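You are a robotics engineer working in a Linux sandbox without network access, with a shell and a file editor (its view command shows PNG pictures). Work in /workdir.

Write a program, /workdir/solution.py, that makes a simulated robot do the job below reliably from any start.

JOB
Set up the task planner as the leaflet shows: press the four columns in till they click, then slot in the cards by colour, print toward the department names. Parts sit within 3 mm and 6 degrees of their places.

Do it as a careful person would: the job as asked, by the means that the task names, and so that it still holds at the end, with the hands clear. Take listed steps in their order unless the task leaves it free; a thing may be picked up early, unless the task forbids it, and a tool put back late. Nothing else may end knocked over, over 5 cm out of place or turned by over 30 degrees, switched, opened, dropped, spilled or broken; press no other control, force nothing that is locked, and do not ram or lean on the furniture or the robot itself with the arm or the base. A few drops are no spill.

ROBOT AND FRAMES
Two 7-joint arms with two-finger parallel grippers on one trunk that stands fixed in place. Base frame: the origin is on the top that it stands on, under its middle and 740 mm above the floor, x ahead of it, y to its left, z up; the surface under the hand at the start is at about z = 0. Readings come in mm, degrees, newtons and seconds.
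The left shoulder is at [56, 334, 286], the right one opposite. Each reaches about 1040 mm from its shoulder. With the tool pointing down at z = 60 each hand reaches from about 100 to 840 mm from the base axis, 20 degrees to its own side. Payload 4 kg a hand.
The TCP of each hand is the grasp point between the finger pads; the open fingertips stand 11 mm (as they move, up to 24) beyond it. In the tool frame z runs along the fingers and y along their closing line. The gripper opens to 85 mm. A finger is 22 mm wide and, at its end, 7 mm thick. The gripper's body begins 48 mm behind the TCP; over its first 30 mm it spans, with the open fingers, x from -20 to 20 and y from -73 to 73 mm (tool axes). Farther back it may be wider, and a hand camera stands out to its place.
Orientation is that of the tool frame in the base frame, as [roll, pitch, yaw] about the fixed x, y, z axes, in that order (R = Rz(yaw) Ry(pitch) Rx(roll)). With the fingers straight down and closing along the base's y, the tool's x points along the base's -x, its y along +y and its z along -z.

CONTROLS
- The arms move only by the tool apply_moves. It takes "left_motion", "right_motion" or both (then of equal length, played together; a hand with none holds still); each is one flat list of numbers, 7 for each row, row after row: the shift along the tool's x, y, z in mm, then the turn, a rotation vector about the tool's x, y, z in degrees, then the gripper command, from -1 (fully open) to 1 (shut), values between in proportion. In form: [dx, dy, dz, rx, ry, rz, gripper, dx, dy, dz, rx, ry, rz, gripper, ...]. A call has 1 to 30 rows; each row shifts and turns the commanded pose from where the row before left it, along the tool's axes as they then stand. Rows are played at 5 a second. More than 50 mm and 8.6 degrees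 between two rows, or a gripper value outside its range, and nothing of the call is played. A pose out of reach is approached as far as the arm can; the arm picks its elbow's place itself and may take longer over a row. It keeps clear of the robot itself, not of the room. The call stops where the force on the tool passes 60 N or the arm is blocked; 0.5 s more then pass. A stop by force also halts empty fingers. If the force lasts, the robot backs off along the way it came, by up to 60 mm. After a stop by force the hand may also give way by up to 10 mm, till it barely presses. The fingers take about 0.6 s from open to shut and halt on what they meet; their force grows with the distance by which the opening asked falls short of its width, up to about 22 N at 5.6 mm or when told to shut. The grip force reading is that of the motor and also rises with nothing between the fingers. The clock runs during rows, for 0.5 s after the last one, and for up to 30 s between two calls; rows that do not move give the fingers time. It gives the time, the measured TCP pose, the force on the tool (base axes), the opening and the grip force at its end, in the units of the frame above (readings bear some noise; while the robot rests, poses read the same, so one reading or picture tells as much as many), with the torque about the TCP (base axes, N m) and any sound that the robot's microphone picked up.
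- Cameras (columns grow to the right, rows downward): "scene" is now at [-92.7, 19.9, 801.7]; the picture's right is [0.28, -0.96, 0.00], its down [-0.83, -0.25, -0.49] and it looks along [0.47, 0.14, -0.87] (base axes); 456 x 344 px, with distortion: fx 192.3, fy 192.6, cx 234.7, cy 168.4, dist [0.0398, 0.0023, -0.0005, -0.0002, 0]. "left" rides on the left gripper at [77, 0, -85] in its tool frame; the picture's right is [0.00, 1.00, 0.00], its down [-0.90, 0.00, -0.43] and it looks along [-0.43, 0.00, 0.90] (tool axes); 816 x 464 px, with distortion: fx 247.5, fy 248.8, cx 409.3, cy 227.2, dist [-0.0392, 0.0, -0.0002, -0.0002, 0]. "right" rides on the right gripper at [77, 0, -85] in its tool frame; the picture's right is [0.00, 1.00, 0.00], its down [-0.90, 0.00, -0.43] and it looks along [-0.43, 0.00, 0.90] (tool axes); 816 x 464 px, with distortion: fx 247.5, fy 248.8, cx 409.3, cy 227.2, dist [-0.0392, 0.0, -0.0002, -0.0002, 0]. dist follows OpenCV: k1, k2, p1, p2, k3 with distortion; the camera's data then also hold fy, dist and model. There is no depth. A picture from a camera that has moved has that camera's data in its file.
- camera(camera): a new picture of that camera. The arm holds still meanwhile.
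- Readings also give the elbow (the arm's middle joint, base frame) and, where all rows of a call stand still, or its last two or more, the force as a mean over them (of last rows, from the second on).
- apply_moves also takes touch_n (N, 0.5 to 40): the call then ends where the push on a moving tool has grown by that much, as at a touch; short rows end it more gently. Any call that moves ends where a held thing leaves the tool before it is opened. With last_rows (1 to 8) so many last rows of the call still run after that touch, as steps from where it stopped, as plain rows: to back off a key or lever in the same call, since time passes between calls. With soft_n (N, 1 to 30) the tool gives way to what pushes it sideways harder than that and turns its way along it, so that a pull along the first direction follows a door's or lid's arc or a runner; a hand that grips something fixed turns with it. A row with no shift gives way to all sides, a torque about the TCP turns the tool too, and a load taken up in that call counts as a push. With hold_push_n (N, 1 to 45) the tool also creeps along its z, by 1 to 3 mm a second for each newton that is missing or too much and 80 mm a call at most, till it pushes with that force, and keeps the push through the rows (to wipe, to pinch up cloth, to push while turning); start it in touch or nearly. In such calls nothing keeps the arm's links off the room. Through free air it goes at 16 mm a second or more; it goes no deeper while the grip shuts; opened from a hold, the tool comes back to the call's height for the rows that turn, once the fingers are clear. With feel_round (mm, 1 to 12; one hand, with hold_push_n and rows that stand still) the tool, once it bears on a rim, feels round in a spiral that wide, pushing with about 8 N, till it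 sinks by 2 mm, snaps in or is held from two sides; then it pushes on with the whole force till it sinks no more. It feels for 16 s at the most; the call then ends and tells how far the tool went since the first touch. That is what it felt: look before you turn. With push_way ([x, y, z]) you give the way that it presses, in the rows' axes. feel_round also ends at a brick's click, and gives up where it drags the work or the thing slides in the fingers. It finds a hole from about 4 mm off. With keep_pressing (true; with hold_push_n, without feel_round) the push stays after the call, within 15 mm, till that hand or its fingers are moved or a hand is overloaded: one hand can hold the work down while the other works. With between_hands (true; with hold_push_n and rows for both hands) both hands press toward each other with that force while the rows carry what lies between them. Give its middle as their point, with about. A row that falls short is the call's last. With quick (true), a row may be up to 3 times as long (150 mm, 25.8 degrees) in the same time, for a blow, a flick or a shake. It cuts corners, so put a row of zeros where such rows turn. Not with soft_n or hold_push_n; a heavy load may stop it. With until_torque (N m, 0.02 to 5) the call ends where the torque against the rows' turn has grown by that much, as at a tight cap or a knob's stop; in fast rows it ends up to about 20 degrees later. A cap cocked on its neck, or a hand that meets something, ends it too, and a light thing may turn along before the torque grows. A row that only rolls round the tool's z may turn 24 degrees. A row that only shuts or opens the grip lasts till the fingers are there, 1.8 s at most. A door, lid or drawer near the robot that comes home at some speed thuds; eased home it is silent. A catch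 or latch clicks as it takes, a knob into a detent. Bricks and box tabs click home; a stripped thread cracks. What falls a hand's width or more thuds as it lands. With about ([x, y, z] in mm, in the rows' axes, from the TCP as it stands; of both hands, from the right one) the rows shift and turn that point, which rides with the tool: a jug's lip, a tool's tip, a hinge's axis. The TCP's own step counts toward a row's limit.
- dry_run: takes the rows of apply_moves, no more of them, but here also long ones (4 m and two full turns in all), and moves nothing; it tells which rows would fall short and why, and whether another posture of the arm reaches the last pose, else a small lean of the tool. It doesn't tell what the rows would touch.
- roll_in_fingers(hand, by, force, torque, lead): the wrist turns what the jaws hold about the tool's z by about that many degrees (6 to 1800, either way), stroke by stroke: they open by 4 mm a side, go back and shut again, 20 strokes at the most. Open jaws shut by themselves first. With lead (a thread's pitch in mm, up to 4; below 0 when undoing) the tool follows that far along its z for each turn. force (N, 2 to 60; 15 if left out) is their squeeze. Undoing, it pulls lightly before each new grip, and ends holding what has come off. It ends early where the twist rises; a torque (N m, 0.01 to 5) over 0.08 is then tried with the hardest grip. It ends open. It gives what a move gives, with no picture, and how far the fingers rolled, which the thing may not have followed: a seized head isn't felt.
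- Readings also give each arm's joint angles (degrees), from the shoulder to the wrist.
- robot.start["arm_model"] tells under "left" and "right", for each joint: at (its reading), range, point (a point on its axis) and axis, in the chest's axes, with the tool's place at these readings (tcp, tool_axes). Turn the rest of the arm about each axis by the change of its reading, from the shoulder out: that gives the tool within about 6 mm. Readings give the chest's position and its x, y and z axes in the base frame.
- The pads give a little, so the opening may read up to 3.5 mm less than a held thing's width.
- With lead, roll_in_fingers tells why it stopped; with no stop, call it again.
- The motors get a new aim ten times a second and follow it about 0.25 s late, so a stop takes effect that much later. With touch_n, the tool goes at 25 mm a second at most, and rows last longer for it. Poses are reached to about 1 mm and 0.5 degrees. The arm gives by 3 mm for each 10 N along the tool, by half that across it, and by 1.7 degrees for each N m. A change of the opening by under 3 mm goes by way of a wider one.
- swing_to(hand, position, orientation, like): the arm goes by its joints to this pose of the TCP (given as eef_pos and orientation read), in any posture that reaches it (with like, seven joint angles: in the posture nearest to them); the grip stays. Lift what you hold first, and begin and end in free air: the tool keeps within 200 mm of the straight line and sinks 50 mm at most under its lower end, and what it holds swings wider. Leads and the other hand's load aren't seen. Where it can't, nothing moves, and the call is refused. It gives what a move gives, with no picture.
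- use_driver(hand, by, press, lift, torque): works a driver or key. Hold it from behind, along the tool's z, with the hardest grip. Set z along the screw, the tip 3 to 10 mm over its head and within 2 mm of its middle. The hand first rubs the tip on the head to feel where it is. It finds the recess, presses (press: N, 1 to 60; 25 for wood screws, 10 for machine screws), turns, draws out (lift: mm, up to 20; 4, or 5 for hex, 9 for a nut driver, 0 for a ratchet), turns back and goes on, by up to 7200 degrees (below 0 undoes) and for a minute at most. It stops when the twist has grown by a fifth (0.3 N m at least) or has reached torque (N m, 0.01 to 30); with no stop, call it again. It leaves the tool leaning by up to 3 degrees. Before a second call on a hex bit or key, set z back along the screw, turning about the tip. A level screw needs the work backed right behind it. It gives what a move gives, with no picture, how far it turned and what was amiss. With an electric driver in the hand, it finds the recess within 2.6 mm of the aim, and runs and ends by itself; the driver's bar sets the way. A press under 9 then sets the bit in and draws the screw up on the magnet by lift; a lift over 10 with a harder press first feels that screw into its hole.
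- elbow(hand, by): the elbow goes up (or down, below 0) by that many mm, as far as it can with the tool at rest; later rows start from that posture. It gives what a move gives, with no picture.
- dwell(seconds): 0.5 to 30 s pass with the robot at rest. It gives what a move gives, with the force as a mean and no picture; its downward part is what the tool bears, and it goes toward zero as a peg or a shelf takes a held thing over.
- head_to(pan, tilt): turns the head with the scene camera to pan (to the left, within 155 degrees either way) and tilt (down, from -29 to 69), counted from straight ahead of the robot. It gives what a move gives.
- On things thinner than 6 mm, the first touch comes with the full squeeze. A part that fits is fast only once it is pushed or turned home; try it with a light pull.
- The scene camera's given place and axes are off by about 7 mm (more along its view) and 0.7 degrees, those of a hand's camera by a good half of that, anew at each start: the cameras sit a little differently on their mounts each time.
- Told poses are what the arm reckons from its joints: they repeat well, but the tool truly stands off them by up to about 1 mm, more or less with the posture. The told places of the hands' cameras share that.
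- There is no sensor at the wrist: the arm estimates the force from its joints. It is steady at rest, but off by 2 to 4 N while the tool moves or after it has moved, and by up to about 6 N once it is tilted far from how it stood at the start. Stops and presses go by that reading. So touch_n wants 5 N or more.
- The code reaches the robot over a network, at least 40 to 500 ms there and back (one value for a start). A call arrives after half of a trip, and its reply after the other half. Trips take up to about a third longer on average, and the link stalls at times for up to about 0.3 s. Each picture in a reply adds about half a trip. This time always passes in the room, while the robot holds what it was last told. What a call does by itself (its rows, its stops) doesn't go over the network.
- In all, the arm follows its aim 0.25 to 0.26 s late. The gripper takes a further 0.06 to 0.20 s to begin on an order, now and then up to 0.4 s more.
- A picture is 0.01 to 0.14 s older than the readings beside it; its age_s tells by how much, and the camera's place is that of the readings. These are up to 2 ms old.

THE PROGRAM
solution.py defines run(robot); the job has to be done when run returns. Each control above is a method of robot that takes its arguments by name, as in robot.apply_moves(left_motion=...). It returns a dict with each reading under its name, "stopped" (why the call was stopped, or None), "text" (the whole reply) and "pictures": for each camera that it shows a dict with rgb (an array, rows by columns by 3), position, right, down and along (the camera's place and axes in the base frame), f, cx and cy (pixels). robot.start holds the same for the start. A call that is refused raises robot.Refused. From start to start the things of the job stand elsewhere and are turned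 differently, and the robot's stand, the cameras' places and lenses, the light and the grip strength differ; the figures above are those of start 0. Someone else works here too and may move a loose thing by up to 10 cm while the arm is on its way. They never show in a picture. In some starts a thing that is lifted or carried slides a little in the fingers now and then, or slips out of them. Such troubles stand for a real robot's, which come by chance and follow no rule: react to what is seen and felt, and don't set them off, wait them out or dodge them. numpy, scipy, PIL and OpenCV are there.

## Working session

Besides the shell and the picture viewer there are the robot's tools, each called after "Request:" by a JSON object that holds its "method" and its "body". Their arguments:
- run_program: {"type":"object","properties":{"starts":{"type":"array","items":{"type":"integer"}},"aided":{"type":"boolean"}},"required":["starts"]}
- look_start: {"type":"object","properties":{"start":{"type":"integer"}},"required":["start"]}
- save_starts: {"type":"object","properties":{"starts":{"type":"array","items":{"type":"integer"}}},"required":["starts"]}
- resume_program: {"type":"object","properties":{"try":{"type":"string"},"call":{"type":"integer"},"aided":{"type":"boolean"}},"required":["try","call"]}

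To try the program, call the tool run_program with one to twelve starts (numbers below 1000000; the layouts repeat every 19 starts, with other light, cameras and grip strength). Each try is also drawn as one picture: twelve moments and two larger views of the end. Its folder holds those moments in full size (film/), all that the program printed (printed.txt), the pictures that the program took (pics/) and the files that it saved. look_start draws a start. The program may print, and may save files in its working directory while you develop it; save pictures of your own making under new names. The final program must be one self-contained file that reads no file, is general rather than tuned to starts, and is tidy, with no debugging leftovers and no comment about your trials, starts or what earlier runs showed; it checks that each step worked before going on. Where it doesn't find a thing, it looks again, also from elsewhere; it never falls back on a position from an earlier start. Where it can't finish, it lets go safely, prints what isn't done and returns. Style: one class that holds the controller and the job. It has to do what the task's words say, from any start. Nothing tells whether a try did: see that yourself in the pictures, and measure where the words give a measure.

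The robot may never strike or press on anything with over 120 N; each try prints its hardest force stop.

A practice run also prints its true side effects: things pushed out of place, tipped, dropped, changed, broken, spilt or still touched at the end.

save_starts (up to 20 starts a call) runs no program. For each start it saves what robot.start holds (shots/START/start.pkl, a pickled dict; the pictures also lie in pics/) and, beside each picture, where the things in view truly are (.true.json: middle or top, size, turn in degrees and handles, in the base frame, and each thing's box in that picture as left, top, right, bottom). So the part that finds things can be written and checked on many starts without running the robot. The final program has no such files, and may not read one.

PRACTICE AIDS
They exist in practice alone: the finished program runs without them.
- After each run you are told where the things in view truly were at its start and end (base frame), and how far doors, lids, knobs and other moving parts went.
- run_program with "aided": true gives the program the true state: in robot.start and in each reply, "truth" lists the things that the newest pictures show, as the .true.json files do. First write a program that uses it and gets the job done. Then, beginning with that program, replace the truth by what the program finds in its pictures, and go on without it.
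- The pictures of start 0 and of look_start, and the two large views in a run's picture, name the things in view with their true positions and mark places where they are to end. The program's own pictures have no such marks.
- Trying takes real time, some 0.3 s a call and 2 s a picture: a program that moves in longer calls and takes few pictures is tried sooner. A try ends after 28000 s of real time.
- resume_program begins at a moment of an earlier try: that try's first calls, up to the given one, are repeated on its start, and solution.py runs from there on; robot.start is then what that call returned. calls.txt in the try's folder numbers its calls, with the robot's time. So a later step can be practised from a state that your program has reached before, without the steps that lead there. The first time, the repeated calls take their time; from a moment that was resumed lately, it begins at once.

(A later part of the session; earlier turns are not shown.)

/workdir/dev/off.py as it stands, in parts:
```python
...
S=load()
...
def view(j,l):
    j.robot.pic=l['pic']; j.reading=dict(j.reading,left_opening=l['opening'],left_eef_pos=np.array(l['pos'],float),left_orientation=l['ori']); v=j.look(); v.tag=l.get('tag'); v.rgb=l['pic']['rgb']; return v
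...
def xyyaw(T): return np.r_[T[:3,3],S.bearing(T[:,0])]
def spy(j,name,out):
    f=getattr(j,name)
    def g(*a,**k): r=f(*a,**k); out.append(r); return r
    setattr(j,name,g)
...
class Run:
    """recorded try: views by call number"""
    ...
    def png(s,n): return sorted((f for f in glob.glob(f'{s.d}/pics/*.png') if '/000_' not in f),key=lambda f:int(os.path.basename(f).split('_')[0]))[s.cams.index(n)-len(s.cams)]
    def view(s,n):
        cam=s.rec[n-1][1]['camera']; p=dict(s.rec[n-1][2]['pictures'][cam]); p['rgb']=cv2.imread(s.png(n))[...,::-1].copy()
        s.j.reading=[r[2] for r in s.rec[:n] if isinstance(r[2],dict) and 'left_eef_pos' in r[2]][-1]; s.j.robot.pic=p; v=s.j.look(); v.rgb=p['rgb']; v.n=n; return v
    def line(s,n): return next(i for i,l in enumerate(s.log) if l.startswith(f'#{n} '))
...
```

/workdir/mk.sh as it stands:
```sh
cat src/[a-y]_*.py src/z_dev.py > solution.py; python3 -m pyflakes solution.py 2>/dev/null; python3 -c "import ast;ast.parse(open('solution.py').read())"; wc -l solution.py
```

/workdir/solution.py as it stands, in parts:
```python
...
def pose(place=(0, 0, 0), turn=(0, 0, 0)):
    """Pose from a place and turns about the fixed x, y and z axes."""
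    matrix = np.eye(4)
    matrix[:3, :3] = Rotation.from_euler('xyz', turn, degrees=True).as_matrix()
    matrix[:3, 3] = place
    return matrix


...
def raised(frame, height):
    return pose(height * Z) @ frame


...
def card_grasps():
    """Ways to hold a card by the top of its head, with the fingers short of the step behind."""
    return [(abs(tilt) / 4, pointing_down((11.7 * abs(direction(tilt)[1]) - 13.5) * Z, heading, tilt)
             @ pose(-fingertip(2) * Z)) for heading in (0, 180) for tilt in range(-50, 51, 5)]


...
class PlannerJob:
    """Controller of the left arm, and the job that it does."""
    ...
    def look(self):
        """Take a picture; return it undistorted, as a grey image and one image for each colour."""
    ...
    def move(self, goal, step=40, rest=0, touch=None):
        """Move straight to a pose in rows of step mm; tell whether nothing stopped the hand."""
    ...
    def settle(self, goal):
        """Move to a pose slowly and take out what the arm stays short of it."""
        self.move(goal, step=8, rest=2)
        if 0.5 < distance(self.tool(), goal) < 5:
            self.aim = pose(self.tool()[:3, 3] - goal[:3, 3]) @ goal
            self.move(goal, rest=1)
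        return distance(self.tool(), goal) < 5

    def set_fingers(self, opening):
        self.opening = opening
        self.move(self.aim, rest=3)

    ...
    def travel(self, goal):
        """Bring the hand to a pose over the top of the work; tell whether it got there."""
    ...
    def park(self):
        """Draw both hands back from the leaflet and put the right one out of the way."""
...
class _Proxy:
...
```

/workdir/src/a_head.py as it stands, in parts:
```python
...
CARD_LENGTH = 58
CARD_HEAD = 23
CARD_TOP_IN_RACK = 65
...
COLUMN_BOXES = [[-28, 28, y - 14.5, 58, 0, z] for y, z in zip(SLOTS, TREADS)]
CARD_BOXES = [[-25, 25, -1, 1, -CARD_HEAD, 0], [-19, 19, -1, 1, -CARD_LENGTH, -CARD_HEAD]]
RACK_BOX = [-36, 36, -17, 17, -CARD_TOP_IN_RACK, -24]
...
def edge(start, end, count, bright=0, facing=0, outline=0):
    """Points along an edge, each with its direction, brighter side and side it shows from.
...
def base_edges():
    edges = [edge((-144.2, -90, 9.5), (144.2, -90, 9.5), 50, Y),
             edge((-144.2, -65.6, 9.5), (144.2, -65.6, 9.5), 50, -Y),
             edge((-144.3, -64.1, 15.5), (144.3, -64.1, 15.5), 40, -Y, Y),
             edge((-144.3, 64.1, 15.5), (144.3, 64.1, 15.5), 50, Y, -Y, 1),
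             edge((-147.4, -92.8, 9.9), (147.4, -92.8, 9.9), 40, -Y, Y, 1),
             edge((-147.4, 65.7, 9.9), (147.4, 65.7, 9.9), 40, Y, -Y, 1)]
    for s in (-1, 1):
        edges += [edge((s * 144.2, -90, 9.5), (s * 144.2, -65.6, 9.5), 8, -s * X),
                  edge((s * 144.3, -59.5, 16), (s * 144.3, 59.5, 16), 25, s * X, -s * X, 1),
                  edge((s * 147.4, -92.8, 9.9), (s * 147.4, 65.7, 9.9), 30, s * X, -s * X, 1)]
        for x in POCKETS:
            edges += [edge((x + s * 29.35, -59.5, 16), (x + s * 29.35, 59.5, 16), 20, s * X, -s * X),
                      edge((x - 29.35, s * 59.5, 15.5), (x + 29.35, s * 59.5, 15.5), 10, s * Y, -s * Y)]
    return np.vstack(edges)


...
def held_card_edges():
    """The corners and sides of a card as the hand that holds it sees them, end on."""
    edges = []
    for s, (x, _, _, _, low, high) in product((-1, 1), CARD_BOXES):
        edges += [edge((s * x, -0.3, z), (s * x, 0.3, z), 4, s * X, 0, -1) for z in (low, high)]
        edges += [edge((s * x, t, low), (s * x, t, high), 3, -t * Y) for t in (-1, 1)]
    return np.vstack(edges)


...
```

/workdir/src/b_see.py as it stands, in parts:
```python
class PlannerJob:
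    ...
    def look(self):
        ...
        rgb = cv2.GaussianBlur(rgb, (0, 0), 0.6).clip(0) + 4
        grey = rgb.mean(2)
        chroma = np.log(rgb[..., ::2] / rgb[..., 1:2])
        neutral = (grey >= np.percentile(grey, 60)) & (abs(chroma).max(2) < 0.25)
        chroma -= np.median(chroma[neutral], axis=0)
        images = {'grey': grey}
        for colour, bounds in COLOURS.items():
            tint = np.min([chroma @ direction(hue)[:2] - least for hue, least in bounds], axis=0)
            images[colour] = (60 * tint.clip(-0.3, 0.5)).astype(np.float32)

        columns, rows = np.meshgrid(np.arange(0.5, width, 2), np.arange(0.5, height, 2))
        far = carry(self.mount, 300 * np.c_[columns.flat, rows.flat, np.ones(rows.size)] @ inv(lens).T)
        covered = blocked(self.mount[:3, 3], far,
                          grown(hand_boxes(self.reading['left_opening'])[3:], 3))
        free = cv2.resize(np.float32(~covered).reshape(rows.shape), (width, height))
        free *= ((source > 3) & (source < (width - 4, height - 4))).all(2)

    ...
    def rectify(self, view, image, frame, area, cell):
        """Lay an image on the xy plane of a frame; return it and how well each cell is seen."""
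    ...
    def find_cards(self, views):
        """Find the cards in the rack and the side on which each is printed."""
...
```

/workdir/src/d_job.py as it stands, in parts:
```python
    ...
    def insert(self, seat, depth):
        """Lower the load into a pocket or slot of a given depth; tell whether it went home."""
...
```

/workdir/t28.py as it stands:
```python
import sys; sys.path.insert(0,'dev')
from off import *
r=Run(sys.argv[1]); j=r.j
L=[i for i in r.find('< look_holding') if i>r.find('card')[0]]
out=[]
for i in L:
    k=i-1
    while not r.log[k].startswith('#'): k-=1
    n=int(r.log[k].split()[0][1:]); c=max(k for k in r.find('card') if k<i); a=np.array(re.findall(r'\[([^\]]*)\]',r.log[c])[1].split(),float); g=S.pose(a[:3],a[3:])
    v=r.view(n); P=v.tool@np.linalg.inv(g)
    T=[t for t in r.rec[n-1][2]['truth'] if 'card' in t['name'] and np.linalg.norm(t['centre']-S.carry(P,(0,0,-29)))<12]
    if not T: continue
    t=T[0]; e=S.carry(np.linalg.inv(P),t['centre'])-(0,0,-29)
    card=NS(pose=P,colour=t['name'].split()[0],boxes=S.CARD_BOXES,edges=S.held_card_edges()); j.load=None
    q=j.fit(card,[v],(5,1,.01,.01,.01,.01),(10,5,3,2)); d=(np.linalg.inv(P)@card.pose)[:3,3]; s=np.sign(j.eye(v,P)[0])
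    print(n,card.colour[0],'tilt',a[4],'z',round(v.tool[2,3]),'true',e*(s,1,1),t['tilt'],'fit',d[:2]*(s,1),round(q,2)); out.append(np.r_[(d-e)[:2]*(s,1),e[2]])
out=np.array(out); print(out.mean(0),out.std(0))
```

View /workdir/v/a.png

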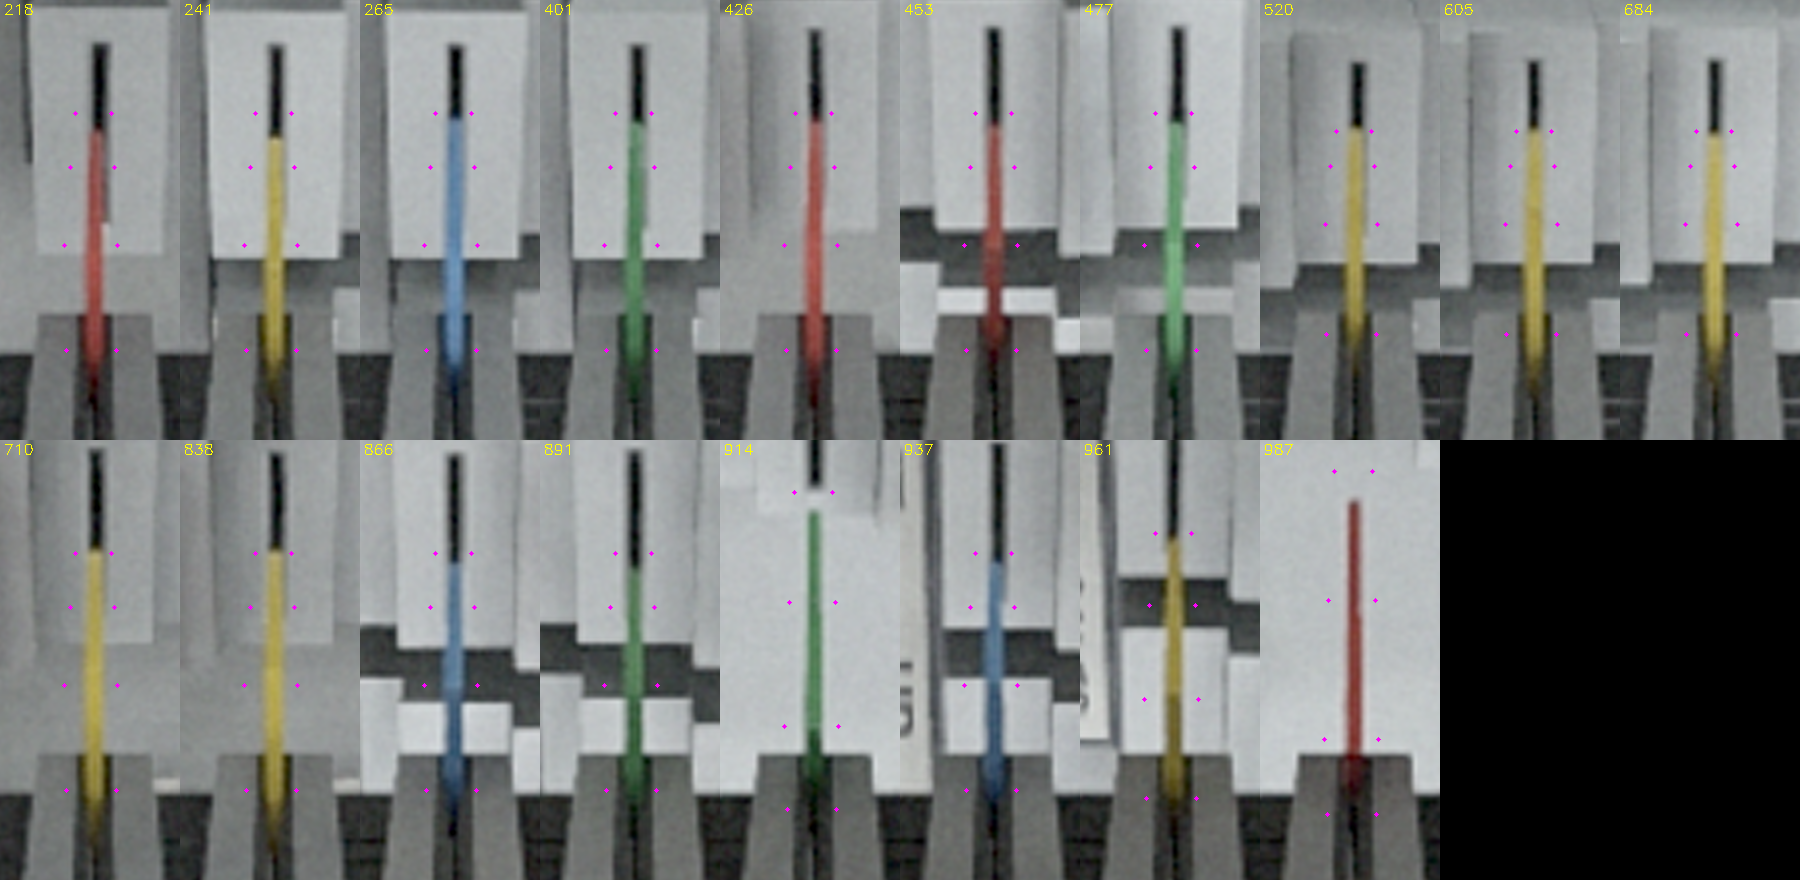

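```bash
cd /workdir; ls runs/012_start0/pics/*.png | wc -l; ls runs/012_start0/pics/*.png | head -24 | xargs -n1 basename | tr '\n' ' '; python3 - <<'E'
import sys; sys.path.insert(0,'dev')
from off import *
r=Run(12); print(len(r.cams),r.cams[:20],r.png(48))
im=cv2.imread(r.png(48))[0:330,150:680]; cv2.imwrite('v/a.png',cv2.resize(im,None,fx=3.5,fy=3.5,interpolation=cv2.INTER_CUBIC))
E
```

```text
206
000_left.png 000_right.png 000_scene.png 008_left.png 012_left.png 016_left.png 020_left.png 023_left.png 027_left.png 031_left.png 035_left.png 039_left.png 043_left.png 047_left.png 051_left.png 055_left.png 059_left.png 063_left.png 068_left.png 070_left.png 081_left.png 084_left.png 099_left.png 1002_left.png 203 [6, 9, 12, 15, 18, 21, 24, 27, 30, 33, 36, 39, 42, 45, 48, 52, 54, 63, 65, 77] /workdir/runs/012_start0/pics/063_left.png
```

View /workdir/v/a.png

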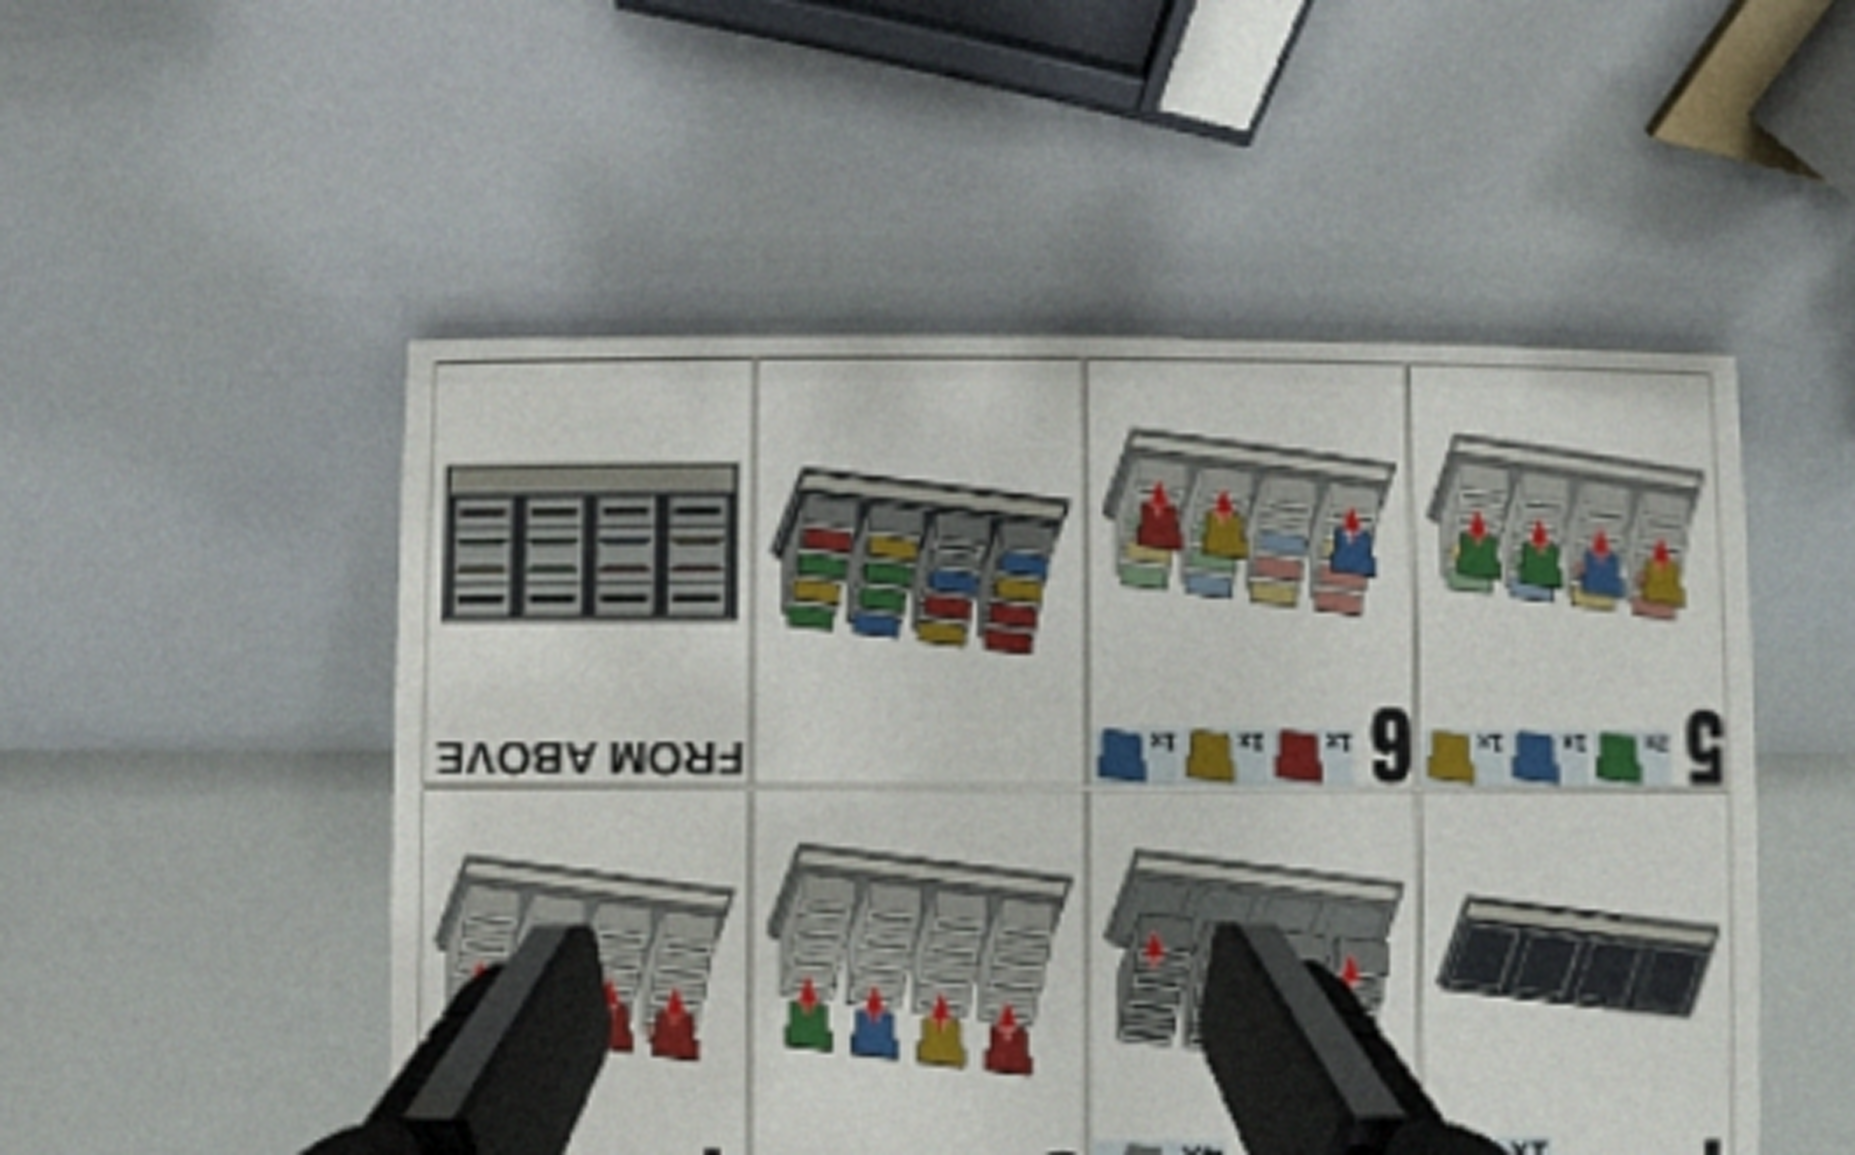

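```bash
cd /workdir; cat > dev/x_flat.py <<'E'

def run(robot):
    job = PlannerJob(_Proxy(robot)); j = job
    try:
        j.park()
        c = min((t for t in robot.start['truth'] if 'card' in t['name']), key=lambda t: np.hypot(t['centre'][0]-238, t['centre'][1]+75))
        P = pose((*c['centre'][:2], 65), (0, 0, c['yaw'])); G = card_grasps()[10][1]
        j.set_fingers(18); j.travel(raised(P @ G, 40)); j.look(); j.settle(raised(P @ G, 22)); j.move(P @ G, step=4, touch=8); j.set_fingers(0)
        j.move(raised(P @ G, 100), step=8)
        D = pose((150, -20, 60), (0, 0, c['yaw']))
        j.move(raised(D @ G, 100), step=20); j.move(D @ pose(-58 * Z) @ pose(turn=(12, 0, 0)) @ pose(58 * Z) @ G, step=8); j.set_fingers(50)
        j.move(raised(D @ G, 60), step=10); j.set_fingers(85)
        for dx, dy, z in ((0, 0, 60), (60, -20, -5), (60, -40, -5)):
            j.move(raised(D @ pose((dx, dy, 0)) @ G, z), rest=2); j.look()
            print([(t['name'], t['centre'], t['yaw'], t['tilt']) for t in _REC[-1][2]['truth'] if t['centre'][2] < 20])
    except Exception: print(_tb.format_exc()[-900:])
    open('log.txt', 'w').write('\n'.join(_LOG) + '\n'); _pk.dump((robot.start, _REC), open('rec.pkl', 'wb'))
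E
sh mk.sh; cat dev/x_flat.py >> solution.py
```

```text
1087 solution.py
```

Request:
{"method": "run_program", "body": {"starts": [0], "aided": true}}

```text
start 0: the program ran to its end; ended at 58 s after 22 calls; force stops 0; side effects: none; picture: runs/013_start0/film.png
truly, at the start (base frame, mm): planner base middle [286.0, 140.0, 8.0], turned 170.0 degrees; red planner card middle [296.0, -151.0, 36.0], turned -96.0 degrees; yellow planner card middle [224.0, -215.0, 36.0], turned -96.0 degrees; blue planner card middle [369.0, -88.0, 36.0], turned -96.0 degrees; green planner card middle [257.0, -218.0, 36.0], turned -96.0 degrees; red planner card middle [238.0, -75.0, 36.0], turned -96.0 degrees; red planner card middle [329.0, -155.0, 36.0], turned -96.0 degrees; green planner card middle [355.0, -228.0, 36.0], turned -96.0 degrees; yellow planner card middle [270.0, -79.0, 36.0], turned -96.0 degrees; yellow planner card middle [289.0, -221.0, 36.0], turned -96.0 degrees; blue planner card middle [231.0, -145.0, 36.0], turned -96.0 degrees; green planner card middle [362.0, -158.0, 36.0], turned -96.0 degrees; green planner card middle [303.0, -82.0, 36.0], turned -96.0 degrees; blue planner card middle [322.0, -224.0, 36.0], turned -96.0 degrees; yellow planner card middle [264.0, -148.0, 36.0], turned -96.0 degrees; red planner card middle [336.0, -85.0, 36.0], turned -96.0 degrees
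truly, at the end (base frame, mm): planner base middle [286.0, 140.0, 8.0], turned 170.0 degrees; red planner card middle [296.0, -151.0, 36.0], turned -96.0 degrees; yellow planner card middle [224.0, -215.0, 36.0], turned -96.0 degrees; blue planner card middle [369.0, -88.0, 36.0], turned -96.0 degrees; red planner card middle [124.0, -17.0, 1.0], turned -96.0 degrees; red planner card middle [329.0, -155.0, 36.0], turned -96.0 degrees; green planner card middle [355.0, -228.0, 36.0], turned -96.0 degrees; yellow planner card middle [270.0, -79.0, 36.0], turned -96.0 degrees; yellow planner card middle [289.0, -221.0, 36.0], turned -96.0 degrees; blue planner card middle [231.0, -145.0, 36.0], turned -96.0 degrees; green planner card middle [362.0, -158.0, 36.0], turned -96.0 degrees; green planner card middle [303.0, -82.0, 36.0], turned -96.0 degrees; blue planner card middle [322.0, -224.0, 36.0], turned -96.0 degrees; yellow planner card middle [264.0, -148.0, 36.0], turned -96.0 degrees; red planner card middle [336.0, -85.0, 36.0], turned -96.0 degrees; slotted column middle [452.0, 447.0, 48.0], turned 123.0 degrees
[('planner base', [286.0, 140.0, 8.0], 170.0, 0), ('red planner card', [124.0, -17.0, 1.0], -96.0, 90)]
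[('planner base', [286.0, 140.0, 8.0], 170.0, 0), ('red planner card', [124.0, -17.0, 1.0], -96.0, 90)]
[('planner base', [286.0, 140.0, 8.0], 170.0, 0), ('red planner card', [124.0, -17.0, 1.0], -96.0, 90)]
```

```bash
cd /workdir; python3 - <<'E'
import sys; sys.path.insert(0,'dev')
from off import *
r=Run(13); j=r.j; j.mount=Run(12).j.mount; ims=[]
for n in r.cams[1:]:
    v=r.view(n); rgb=cv2.undistort(v.rgb[...,::-1].copy(),v.lens,np.array(r.rec[n-1][2]['pictures']['left']['dist']))
    F=S.pose((124,-17,2),(0,0,-96)); im=np.dstack([j.rectify(v,rgb[...,k].astype(np.float32),F,(-40,40,-40,40),.125)[0] for k in range(3)]); im=(255*(im/255)**.6).astype(np.uint8).copy()
    for g in range(-40,41,10): cv2.line(im,(320+g*8,0),(320+g*8,640),(255,255,0),1); cv2.line(im,(0,320+g*8),(640,320+g*8),(255,255,0),1)
    ims.append(im[::-1])
cv2.imwrite('v/a.png',np.hstack(ims))
E
```

```text
(no output)
```

View /workdir/v/a.png

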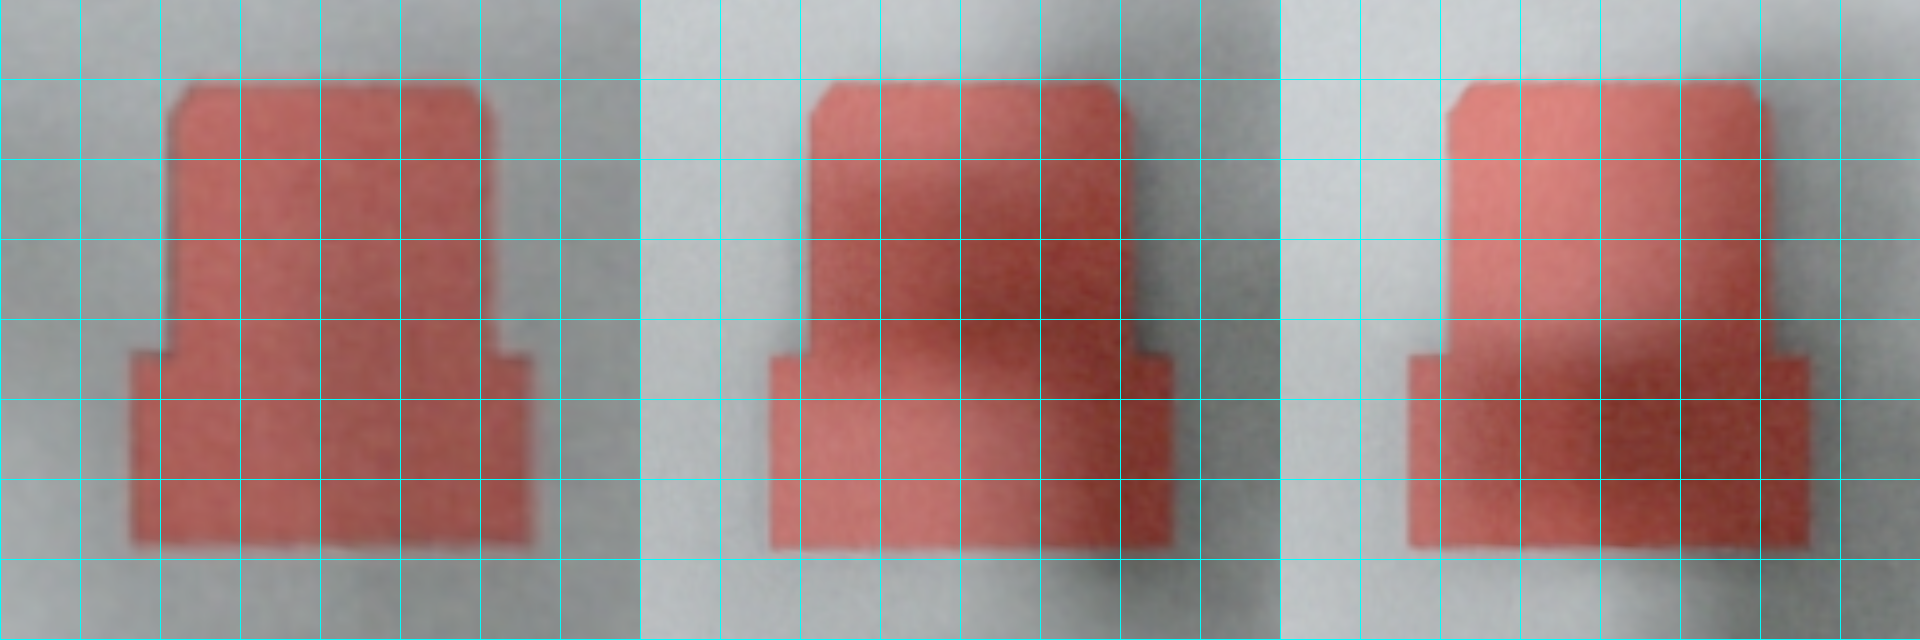

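```bash
cd /workdir; python3 - <<'E'
p='src/a_head.py'; s=open(p).read()
s=s.replace("CARD_BOXES = [[-25, 25, -1, 1, -CARD_HEAD, 0], [-19, 19, -1, 1, -CARD_LENGTH, -CARD_HEAD]]","CARD_BOXES = [[-x, x, -1, 1, -z, 0] for x, z in ((25, CARD_HEAD), (20, 54), (17.3, CARD_LENGTH))]")
s=s.replace("CARD_HEAD = 23","CARD_HEAD = 23.5")
s=s.replace('''    for s, (x, _, _, _, low, high) in product((-1, 1), CARD_BOXES):
        edges += [edge((s * x, -0.3, z), (s * x, 0.3, z), 4, s * X, 0, -1) for z in (low, high)]
        edges += [edge((s * x, t, low), (s * x, t, high), 3, -t * Y) for t in (-1, 1)]
''','''    for s in (-1, 1):
        edges += [edge((s * x, -0.3, z), (s * x, 0.3, z), 4, s * X, 0, -1)
                  for x, z in ((25, 0), (25, -CARD_HEAD), (20, -54), (17.3, -CARD_LENGTH))]
        edges += [edge((s * 25, t, 0), (s * 20, t, -54), 6, -t * Y) for t in (-1, 1)]
''')
open(p,'w').write(s)
E
grep -n "s \* X, 0, -1" src/a_head.py; sed -i 's/4, s \* X, 0, -1)/4, -s * X, 0, -1)/' src/a_head.py; python3 t28.py 12 | awk 'NR%1==0' | cut -c1-100 | sed -n '1,14p;45,70p'
```

```text
218:        edges += [edge((s * x, -0.3, z), (s * x, 0.3, z), 4, s * X, 0, -1)
218 r tilt 0.0 z 204 true [-0.8  -0.52 -0.27] 0 fit [ 0.04 -0.51] 1.0
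220 r tilt 0.0 z 174 true [-1.02 -0.57 -0.05] 0 fit [-0.12  0.03] 1.0
241 y tilt 0.0 z 204 true [-2.28 -0.75 -0.03] 0 fit [-1.22 -0.36] 1.0
243 y tilt 0.0 z 174 true [-1.85 -0.68  0.05] 0 fit [-1.16 -0.13] 1.0
265 b tilt 0.0 z 204 true [ 1.34 -0.79 -0.33] 1 fit [ 2.29 -0.29] 1.0
267 b tilt 0.0 z 174 true [ 0.82 -0.71 -0.78] 0 fit [ 2.56 -0.09] 1.0
401 g tilt 0.0 z 203 true [ 1.05 -0.28  0.03] 0 fit [ 1.74 -0.31] 1.0
403 g tilt 0.0 z 174 true [ 1.13 -0.17  0.33] 0 fit [ 1.84 -0.2 ] 1.0
426 r tilt 0.0 z 204 true [ 1.57 -0.7   0.97] 0 fit [ 1.81 -0.36] 1.0
428 r tilt 0.0 z 158 true [ 0.88 -0.85  0.18] 0 fit [ 2.04 -0.14] 1.0
453 r tilt 0.0 z 203 true [ 0.84 -0.78 -0.65] 0 fit [0.87 0.22] 1.0
455 r tilt 0.0 z 159 true [ 0.18 -0.63 -0.77] 0 fit [1.1  0.17] 1.0
477 g tilt 0.0 z 203 true [ 0.66 -0.68 -0.79] 0 fit [ 1.52 -0.23] 0.94
479 g tilt 0.0 z 158 true [ 0.76 -0.7  -0.89] 0 fit [1.63 0.29] 0.62
755 y tilt 0.0 z 203 true [ 1.9  -0.43 -5.55] 3 fit [ 3.52 -0.33] 1.0
757 y tilt 0.0 z 145 true [ 1.16 -0.95 -6.32] 3 fit [ 3.53 -0.28] 1.0
838 y tilt 0.0 z 204 true [ 2.96 -0.3   0.68] 0 fit [ 3.47 -0.34] 1.0
840 y tilt 0.0 z 145 true [ 3.03 -0.49  0.45] 0 fit [ 3.27 -0.36] 1.0
866 b tilt 0.0 z 204 true [ 1.06 -0.08 -0.07] 1 fit [1.09 0.04] 0.81
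868 b tilt 0.0 z 145 true [ 0.78 -0.07 -0.15] 1 fit [1.44 0.18] 1.0
891 g tilt 0.0 z 204 true [-0.29 -0.14  0.78] 0 fit [0.45 0.2 ] 0.88
893 g tilt 0.0 z 145 true [ 0.02 -0.89  0.72] 0 fit [1.03 0.25] 1.0
914 g tilt 15.0 z 206 true [ 0.5  -1.09 -0.85] 0 fit [-0.46  0.24] 1.0
916 g tilt 15.0 z 147 true [ 0.67 -0.55 -0.72] 0 fit [1.58 0.29] 1.0
937 b tilt 0.0 z 204 true [ 1.48 -0.77 -0.06] 0 fit [1.41 0.45] 0.75
939 b tilt 0.0 z 132 true [ 1.86 -0.82 -0.26] 0 fit [1.82 0.1 ] 1.0
961 y tilt 5.0 z 205 true [ 1.84 -0.71  0.77] 0 fit [1.79 0.22] 0.75
963 y tilt 5.0 z 132 true [ 2.03 -0.26  0.57] 0 fit [2.06 0.54] 1.0
987 r tilt 20.0 z 207 true [-0.73 -0.84 -0.51] 0 fit [-2.8   0.27] 1.0
989 r tilt 20.0 z 134 true [-0.83 -0.84 -0.82] 0 fit [-1.02  0.28] 1.0
[ 0.86  0.54 -1.51] [0.79 0.39 2.47]
```

```bash
cd /workdir; cp src/b_see.py /tmp/b_old.py; python3 - <<'E'
p='src/b_see.py'; s=open(p).read()
s=s.replace("""            images[colour] = (60 * tint.clip(-0.3, 0.5)).astype(np.float32)""","""            images[colour] = np.float32(60 * tint.clip(-0.3, 1) * grey / np.median(grey[neutral]) * 1.5)""")
open(p,'w').write(s)
E
python3 t28.py 12 | cut -c1-100 | sed -n '1,14p;47,70p'; cat > t29.py <<'E'
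import sys; sys.path.insert(0,'dev')
from off import *
r=Run(12); j=r.j; tr=[t for t in r.start['truth'] if 'card' in t['name']]
V=[r.view(n) for n in (36,39,42,45)]; q=[]; spy(j,'fit',q); j.find_cards(V); E=[]
for c in j.cards:
    k=min(tr,key=lambda t:np.hypot(*(c.pose[:2,3]-t['centre'][:2]))); E.append(xyyaw(np.linalg.inv(S.pose((*k['centre'][:2],65),(0,0,k['yaw'])))@c.pose))
E=np.array(E); print(len(E),E.mean(0),E.std(0),np.sort(q))
E
python3 t29.py; cp src/b_see.py /tmp/b_new.py; cp /tmp/b_old.py src/b_see.py; python3 t29.py; cp /tmp/b_new.py src/b_see.py
```

```text
218 r tilt 0.0 z 204 true [-0.8  -0.52 -0.27] 0 fit [-1.14 -0.31] 0.94
220 r tilt 0.0 z 174 true [-1.02 -0.57 -0.05] 0 fit [-0.7  -0.23] 0.75
241 y tilt 0.0 z 204 true [-2.28 -0.75 -0.03] 0 fit [-3.31 -0.31] 1.0
243 y tilt 0.0 z 174 true [-1.85 -0.68  0.05] 0 fit [ 6.63 -0.3 ] 0.94
265 b tilt 0.0 z 204 true [ 1.34 -0.79 -0.33] 1 fit [ 1.54 -0.32] 1.0
267 b tilt 0.0 z 174 true [ 0.82 -0.71 -0.78] 0 fit [ 0.38 -0.21] 1.0
401 g tilt 0.0 z 203 true [ 1.05 -0.28  0.03] 0 fit [ 0.75 -0.04] 0.62
403 g tilt 0.0 z 174 true [ 1.13 -0.17  0.33] 0 fit [ 5.92 -0.2 ] 1.0
426 r tilt 0.0 z 204 true [ 1.57 -0.7   0.97] 0 fit [ 0.95 -0.34] 1.0
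428 r tilt 0.0 z 158 true [ 0.88 -0.85  0.18] 0 fit [ 0.92 -0.16] 1.0
453 r tilt 0.0 z 203 true [ 0.84 -0.78 -0.65] 0 fit [0.56 0.26] 1.0
455 r tilt 0.0 z 159 true [ 0.18 -0.63 -0.77] 0 fit [6.69 0.2 ] 1.0
477 g tilt 0.0 z 203 true [ 0.66 -0.68 -0.79] 0 fit [ 0.76 -0.01] 0.62
479 g tilt 0.0 z 158 true [ 0.76 -0.7  -0.89] 0 fit [ 6.14 -0.57] 0.69
838 y tilt 0.0 z 204 true [ 2.96 -0.3   0.68] 0 fit [ 0.95 -0.27] 1.0
840 y tilt 0.0 z 145 true [ 3.03 -0.49  0.45] 0 fit [ 6.09 -0.4 ] 1.0
866 b tilt 0.0 z 204 true [ 1.06 -0.08 -0.07] 1 fit [0.68 0.23] 1.0
868 b tilt 0.0 z 145 true [ 0.78 -0.07 -0.15] 1 fit [1.07 0.21] 1.0
891 g tilt 0.0 z 204 true [-0.29 -0.14  0.78] 0 fit [-0.3   0.17] 1.0
893 g tilt 0.0 z 145 true [ 0.02 -0.89  0.72] 0 fit [6.71 0.13] 1.0
914 g tilt 15.0 z 206 true [ 0.5  -1.09 -0.85] 0 fit [-0.21  0.12] 1.0
916 g tilt 15.0 z 147 true [ 0.67 -0.55 -0.72] 0 fit [0.2  0.14] 0.8
937 b tilt 0.0 z 204 true [ 1.48 -0.77 -0.06] 0 fit [0.7  0.32] 1.0
939 b tilt 0.0 z 132 true [ 1.86 -0.82 -0.26] 0 fit [1.34 0.2 ] 1.0
961 y tilt 5.0 z 205 true [ 1.84 -0.71  0.77] 0 fit [0.07 0.22] 1.0
963 y tilt 5.0 z 132 true [ 2.03 -0.26  0.57] 0 fit [-0.07  0.34] 0.94
987 r tilt 20.0 z 207 true [-0.73 -0.84 -0.51] 0 fit [-2.12  0.26] 1.0
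989 r tilt 20.0 z 134 true [-0.83 -0.84 -0.82] 0 fit [-1.74  0.3 ] 1.0
[ 0.8   0.49 -1.51] [2.57 0.37 2.47]
15 [ 0.38 -0.06  0.33  0.74] [0.41 0.56 0.23 0.76] [0.57 0.76 0.8  0.81 0.86 0.87 0.87 0.88 0.89 0.9  0.91 0.95 0.97 0.97 0.99]
15 [0.39 0.22 0.03 0.53] [0.39 0.74 0.18 1.23] [0.56 0.68 0.69 0.69 0.74 0.75 0.75 0.75 0.77 0.78 0.8  0.81 0.82 0.82 0.9 ]
```

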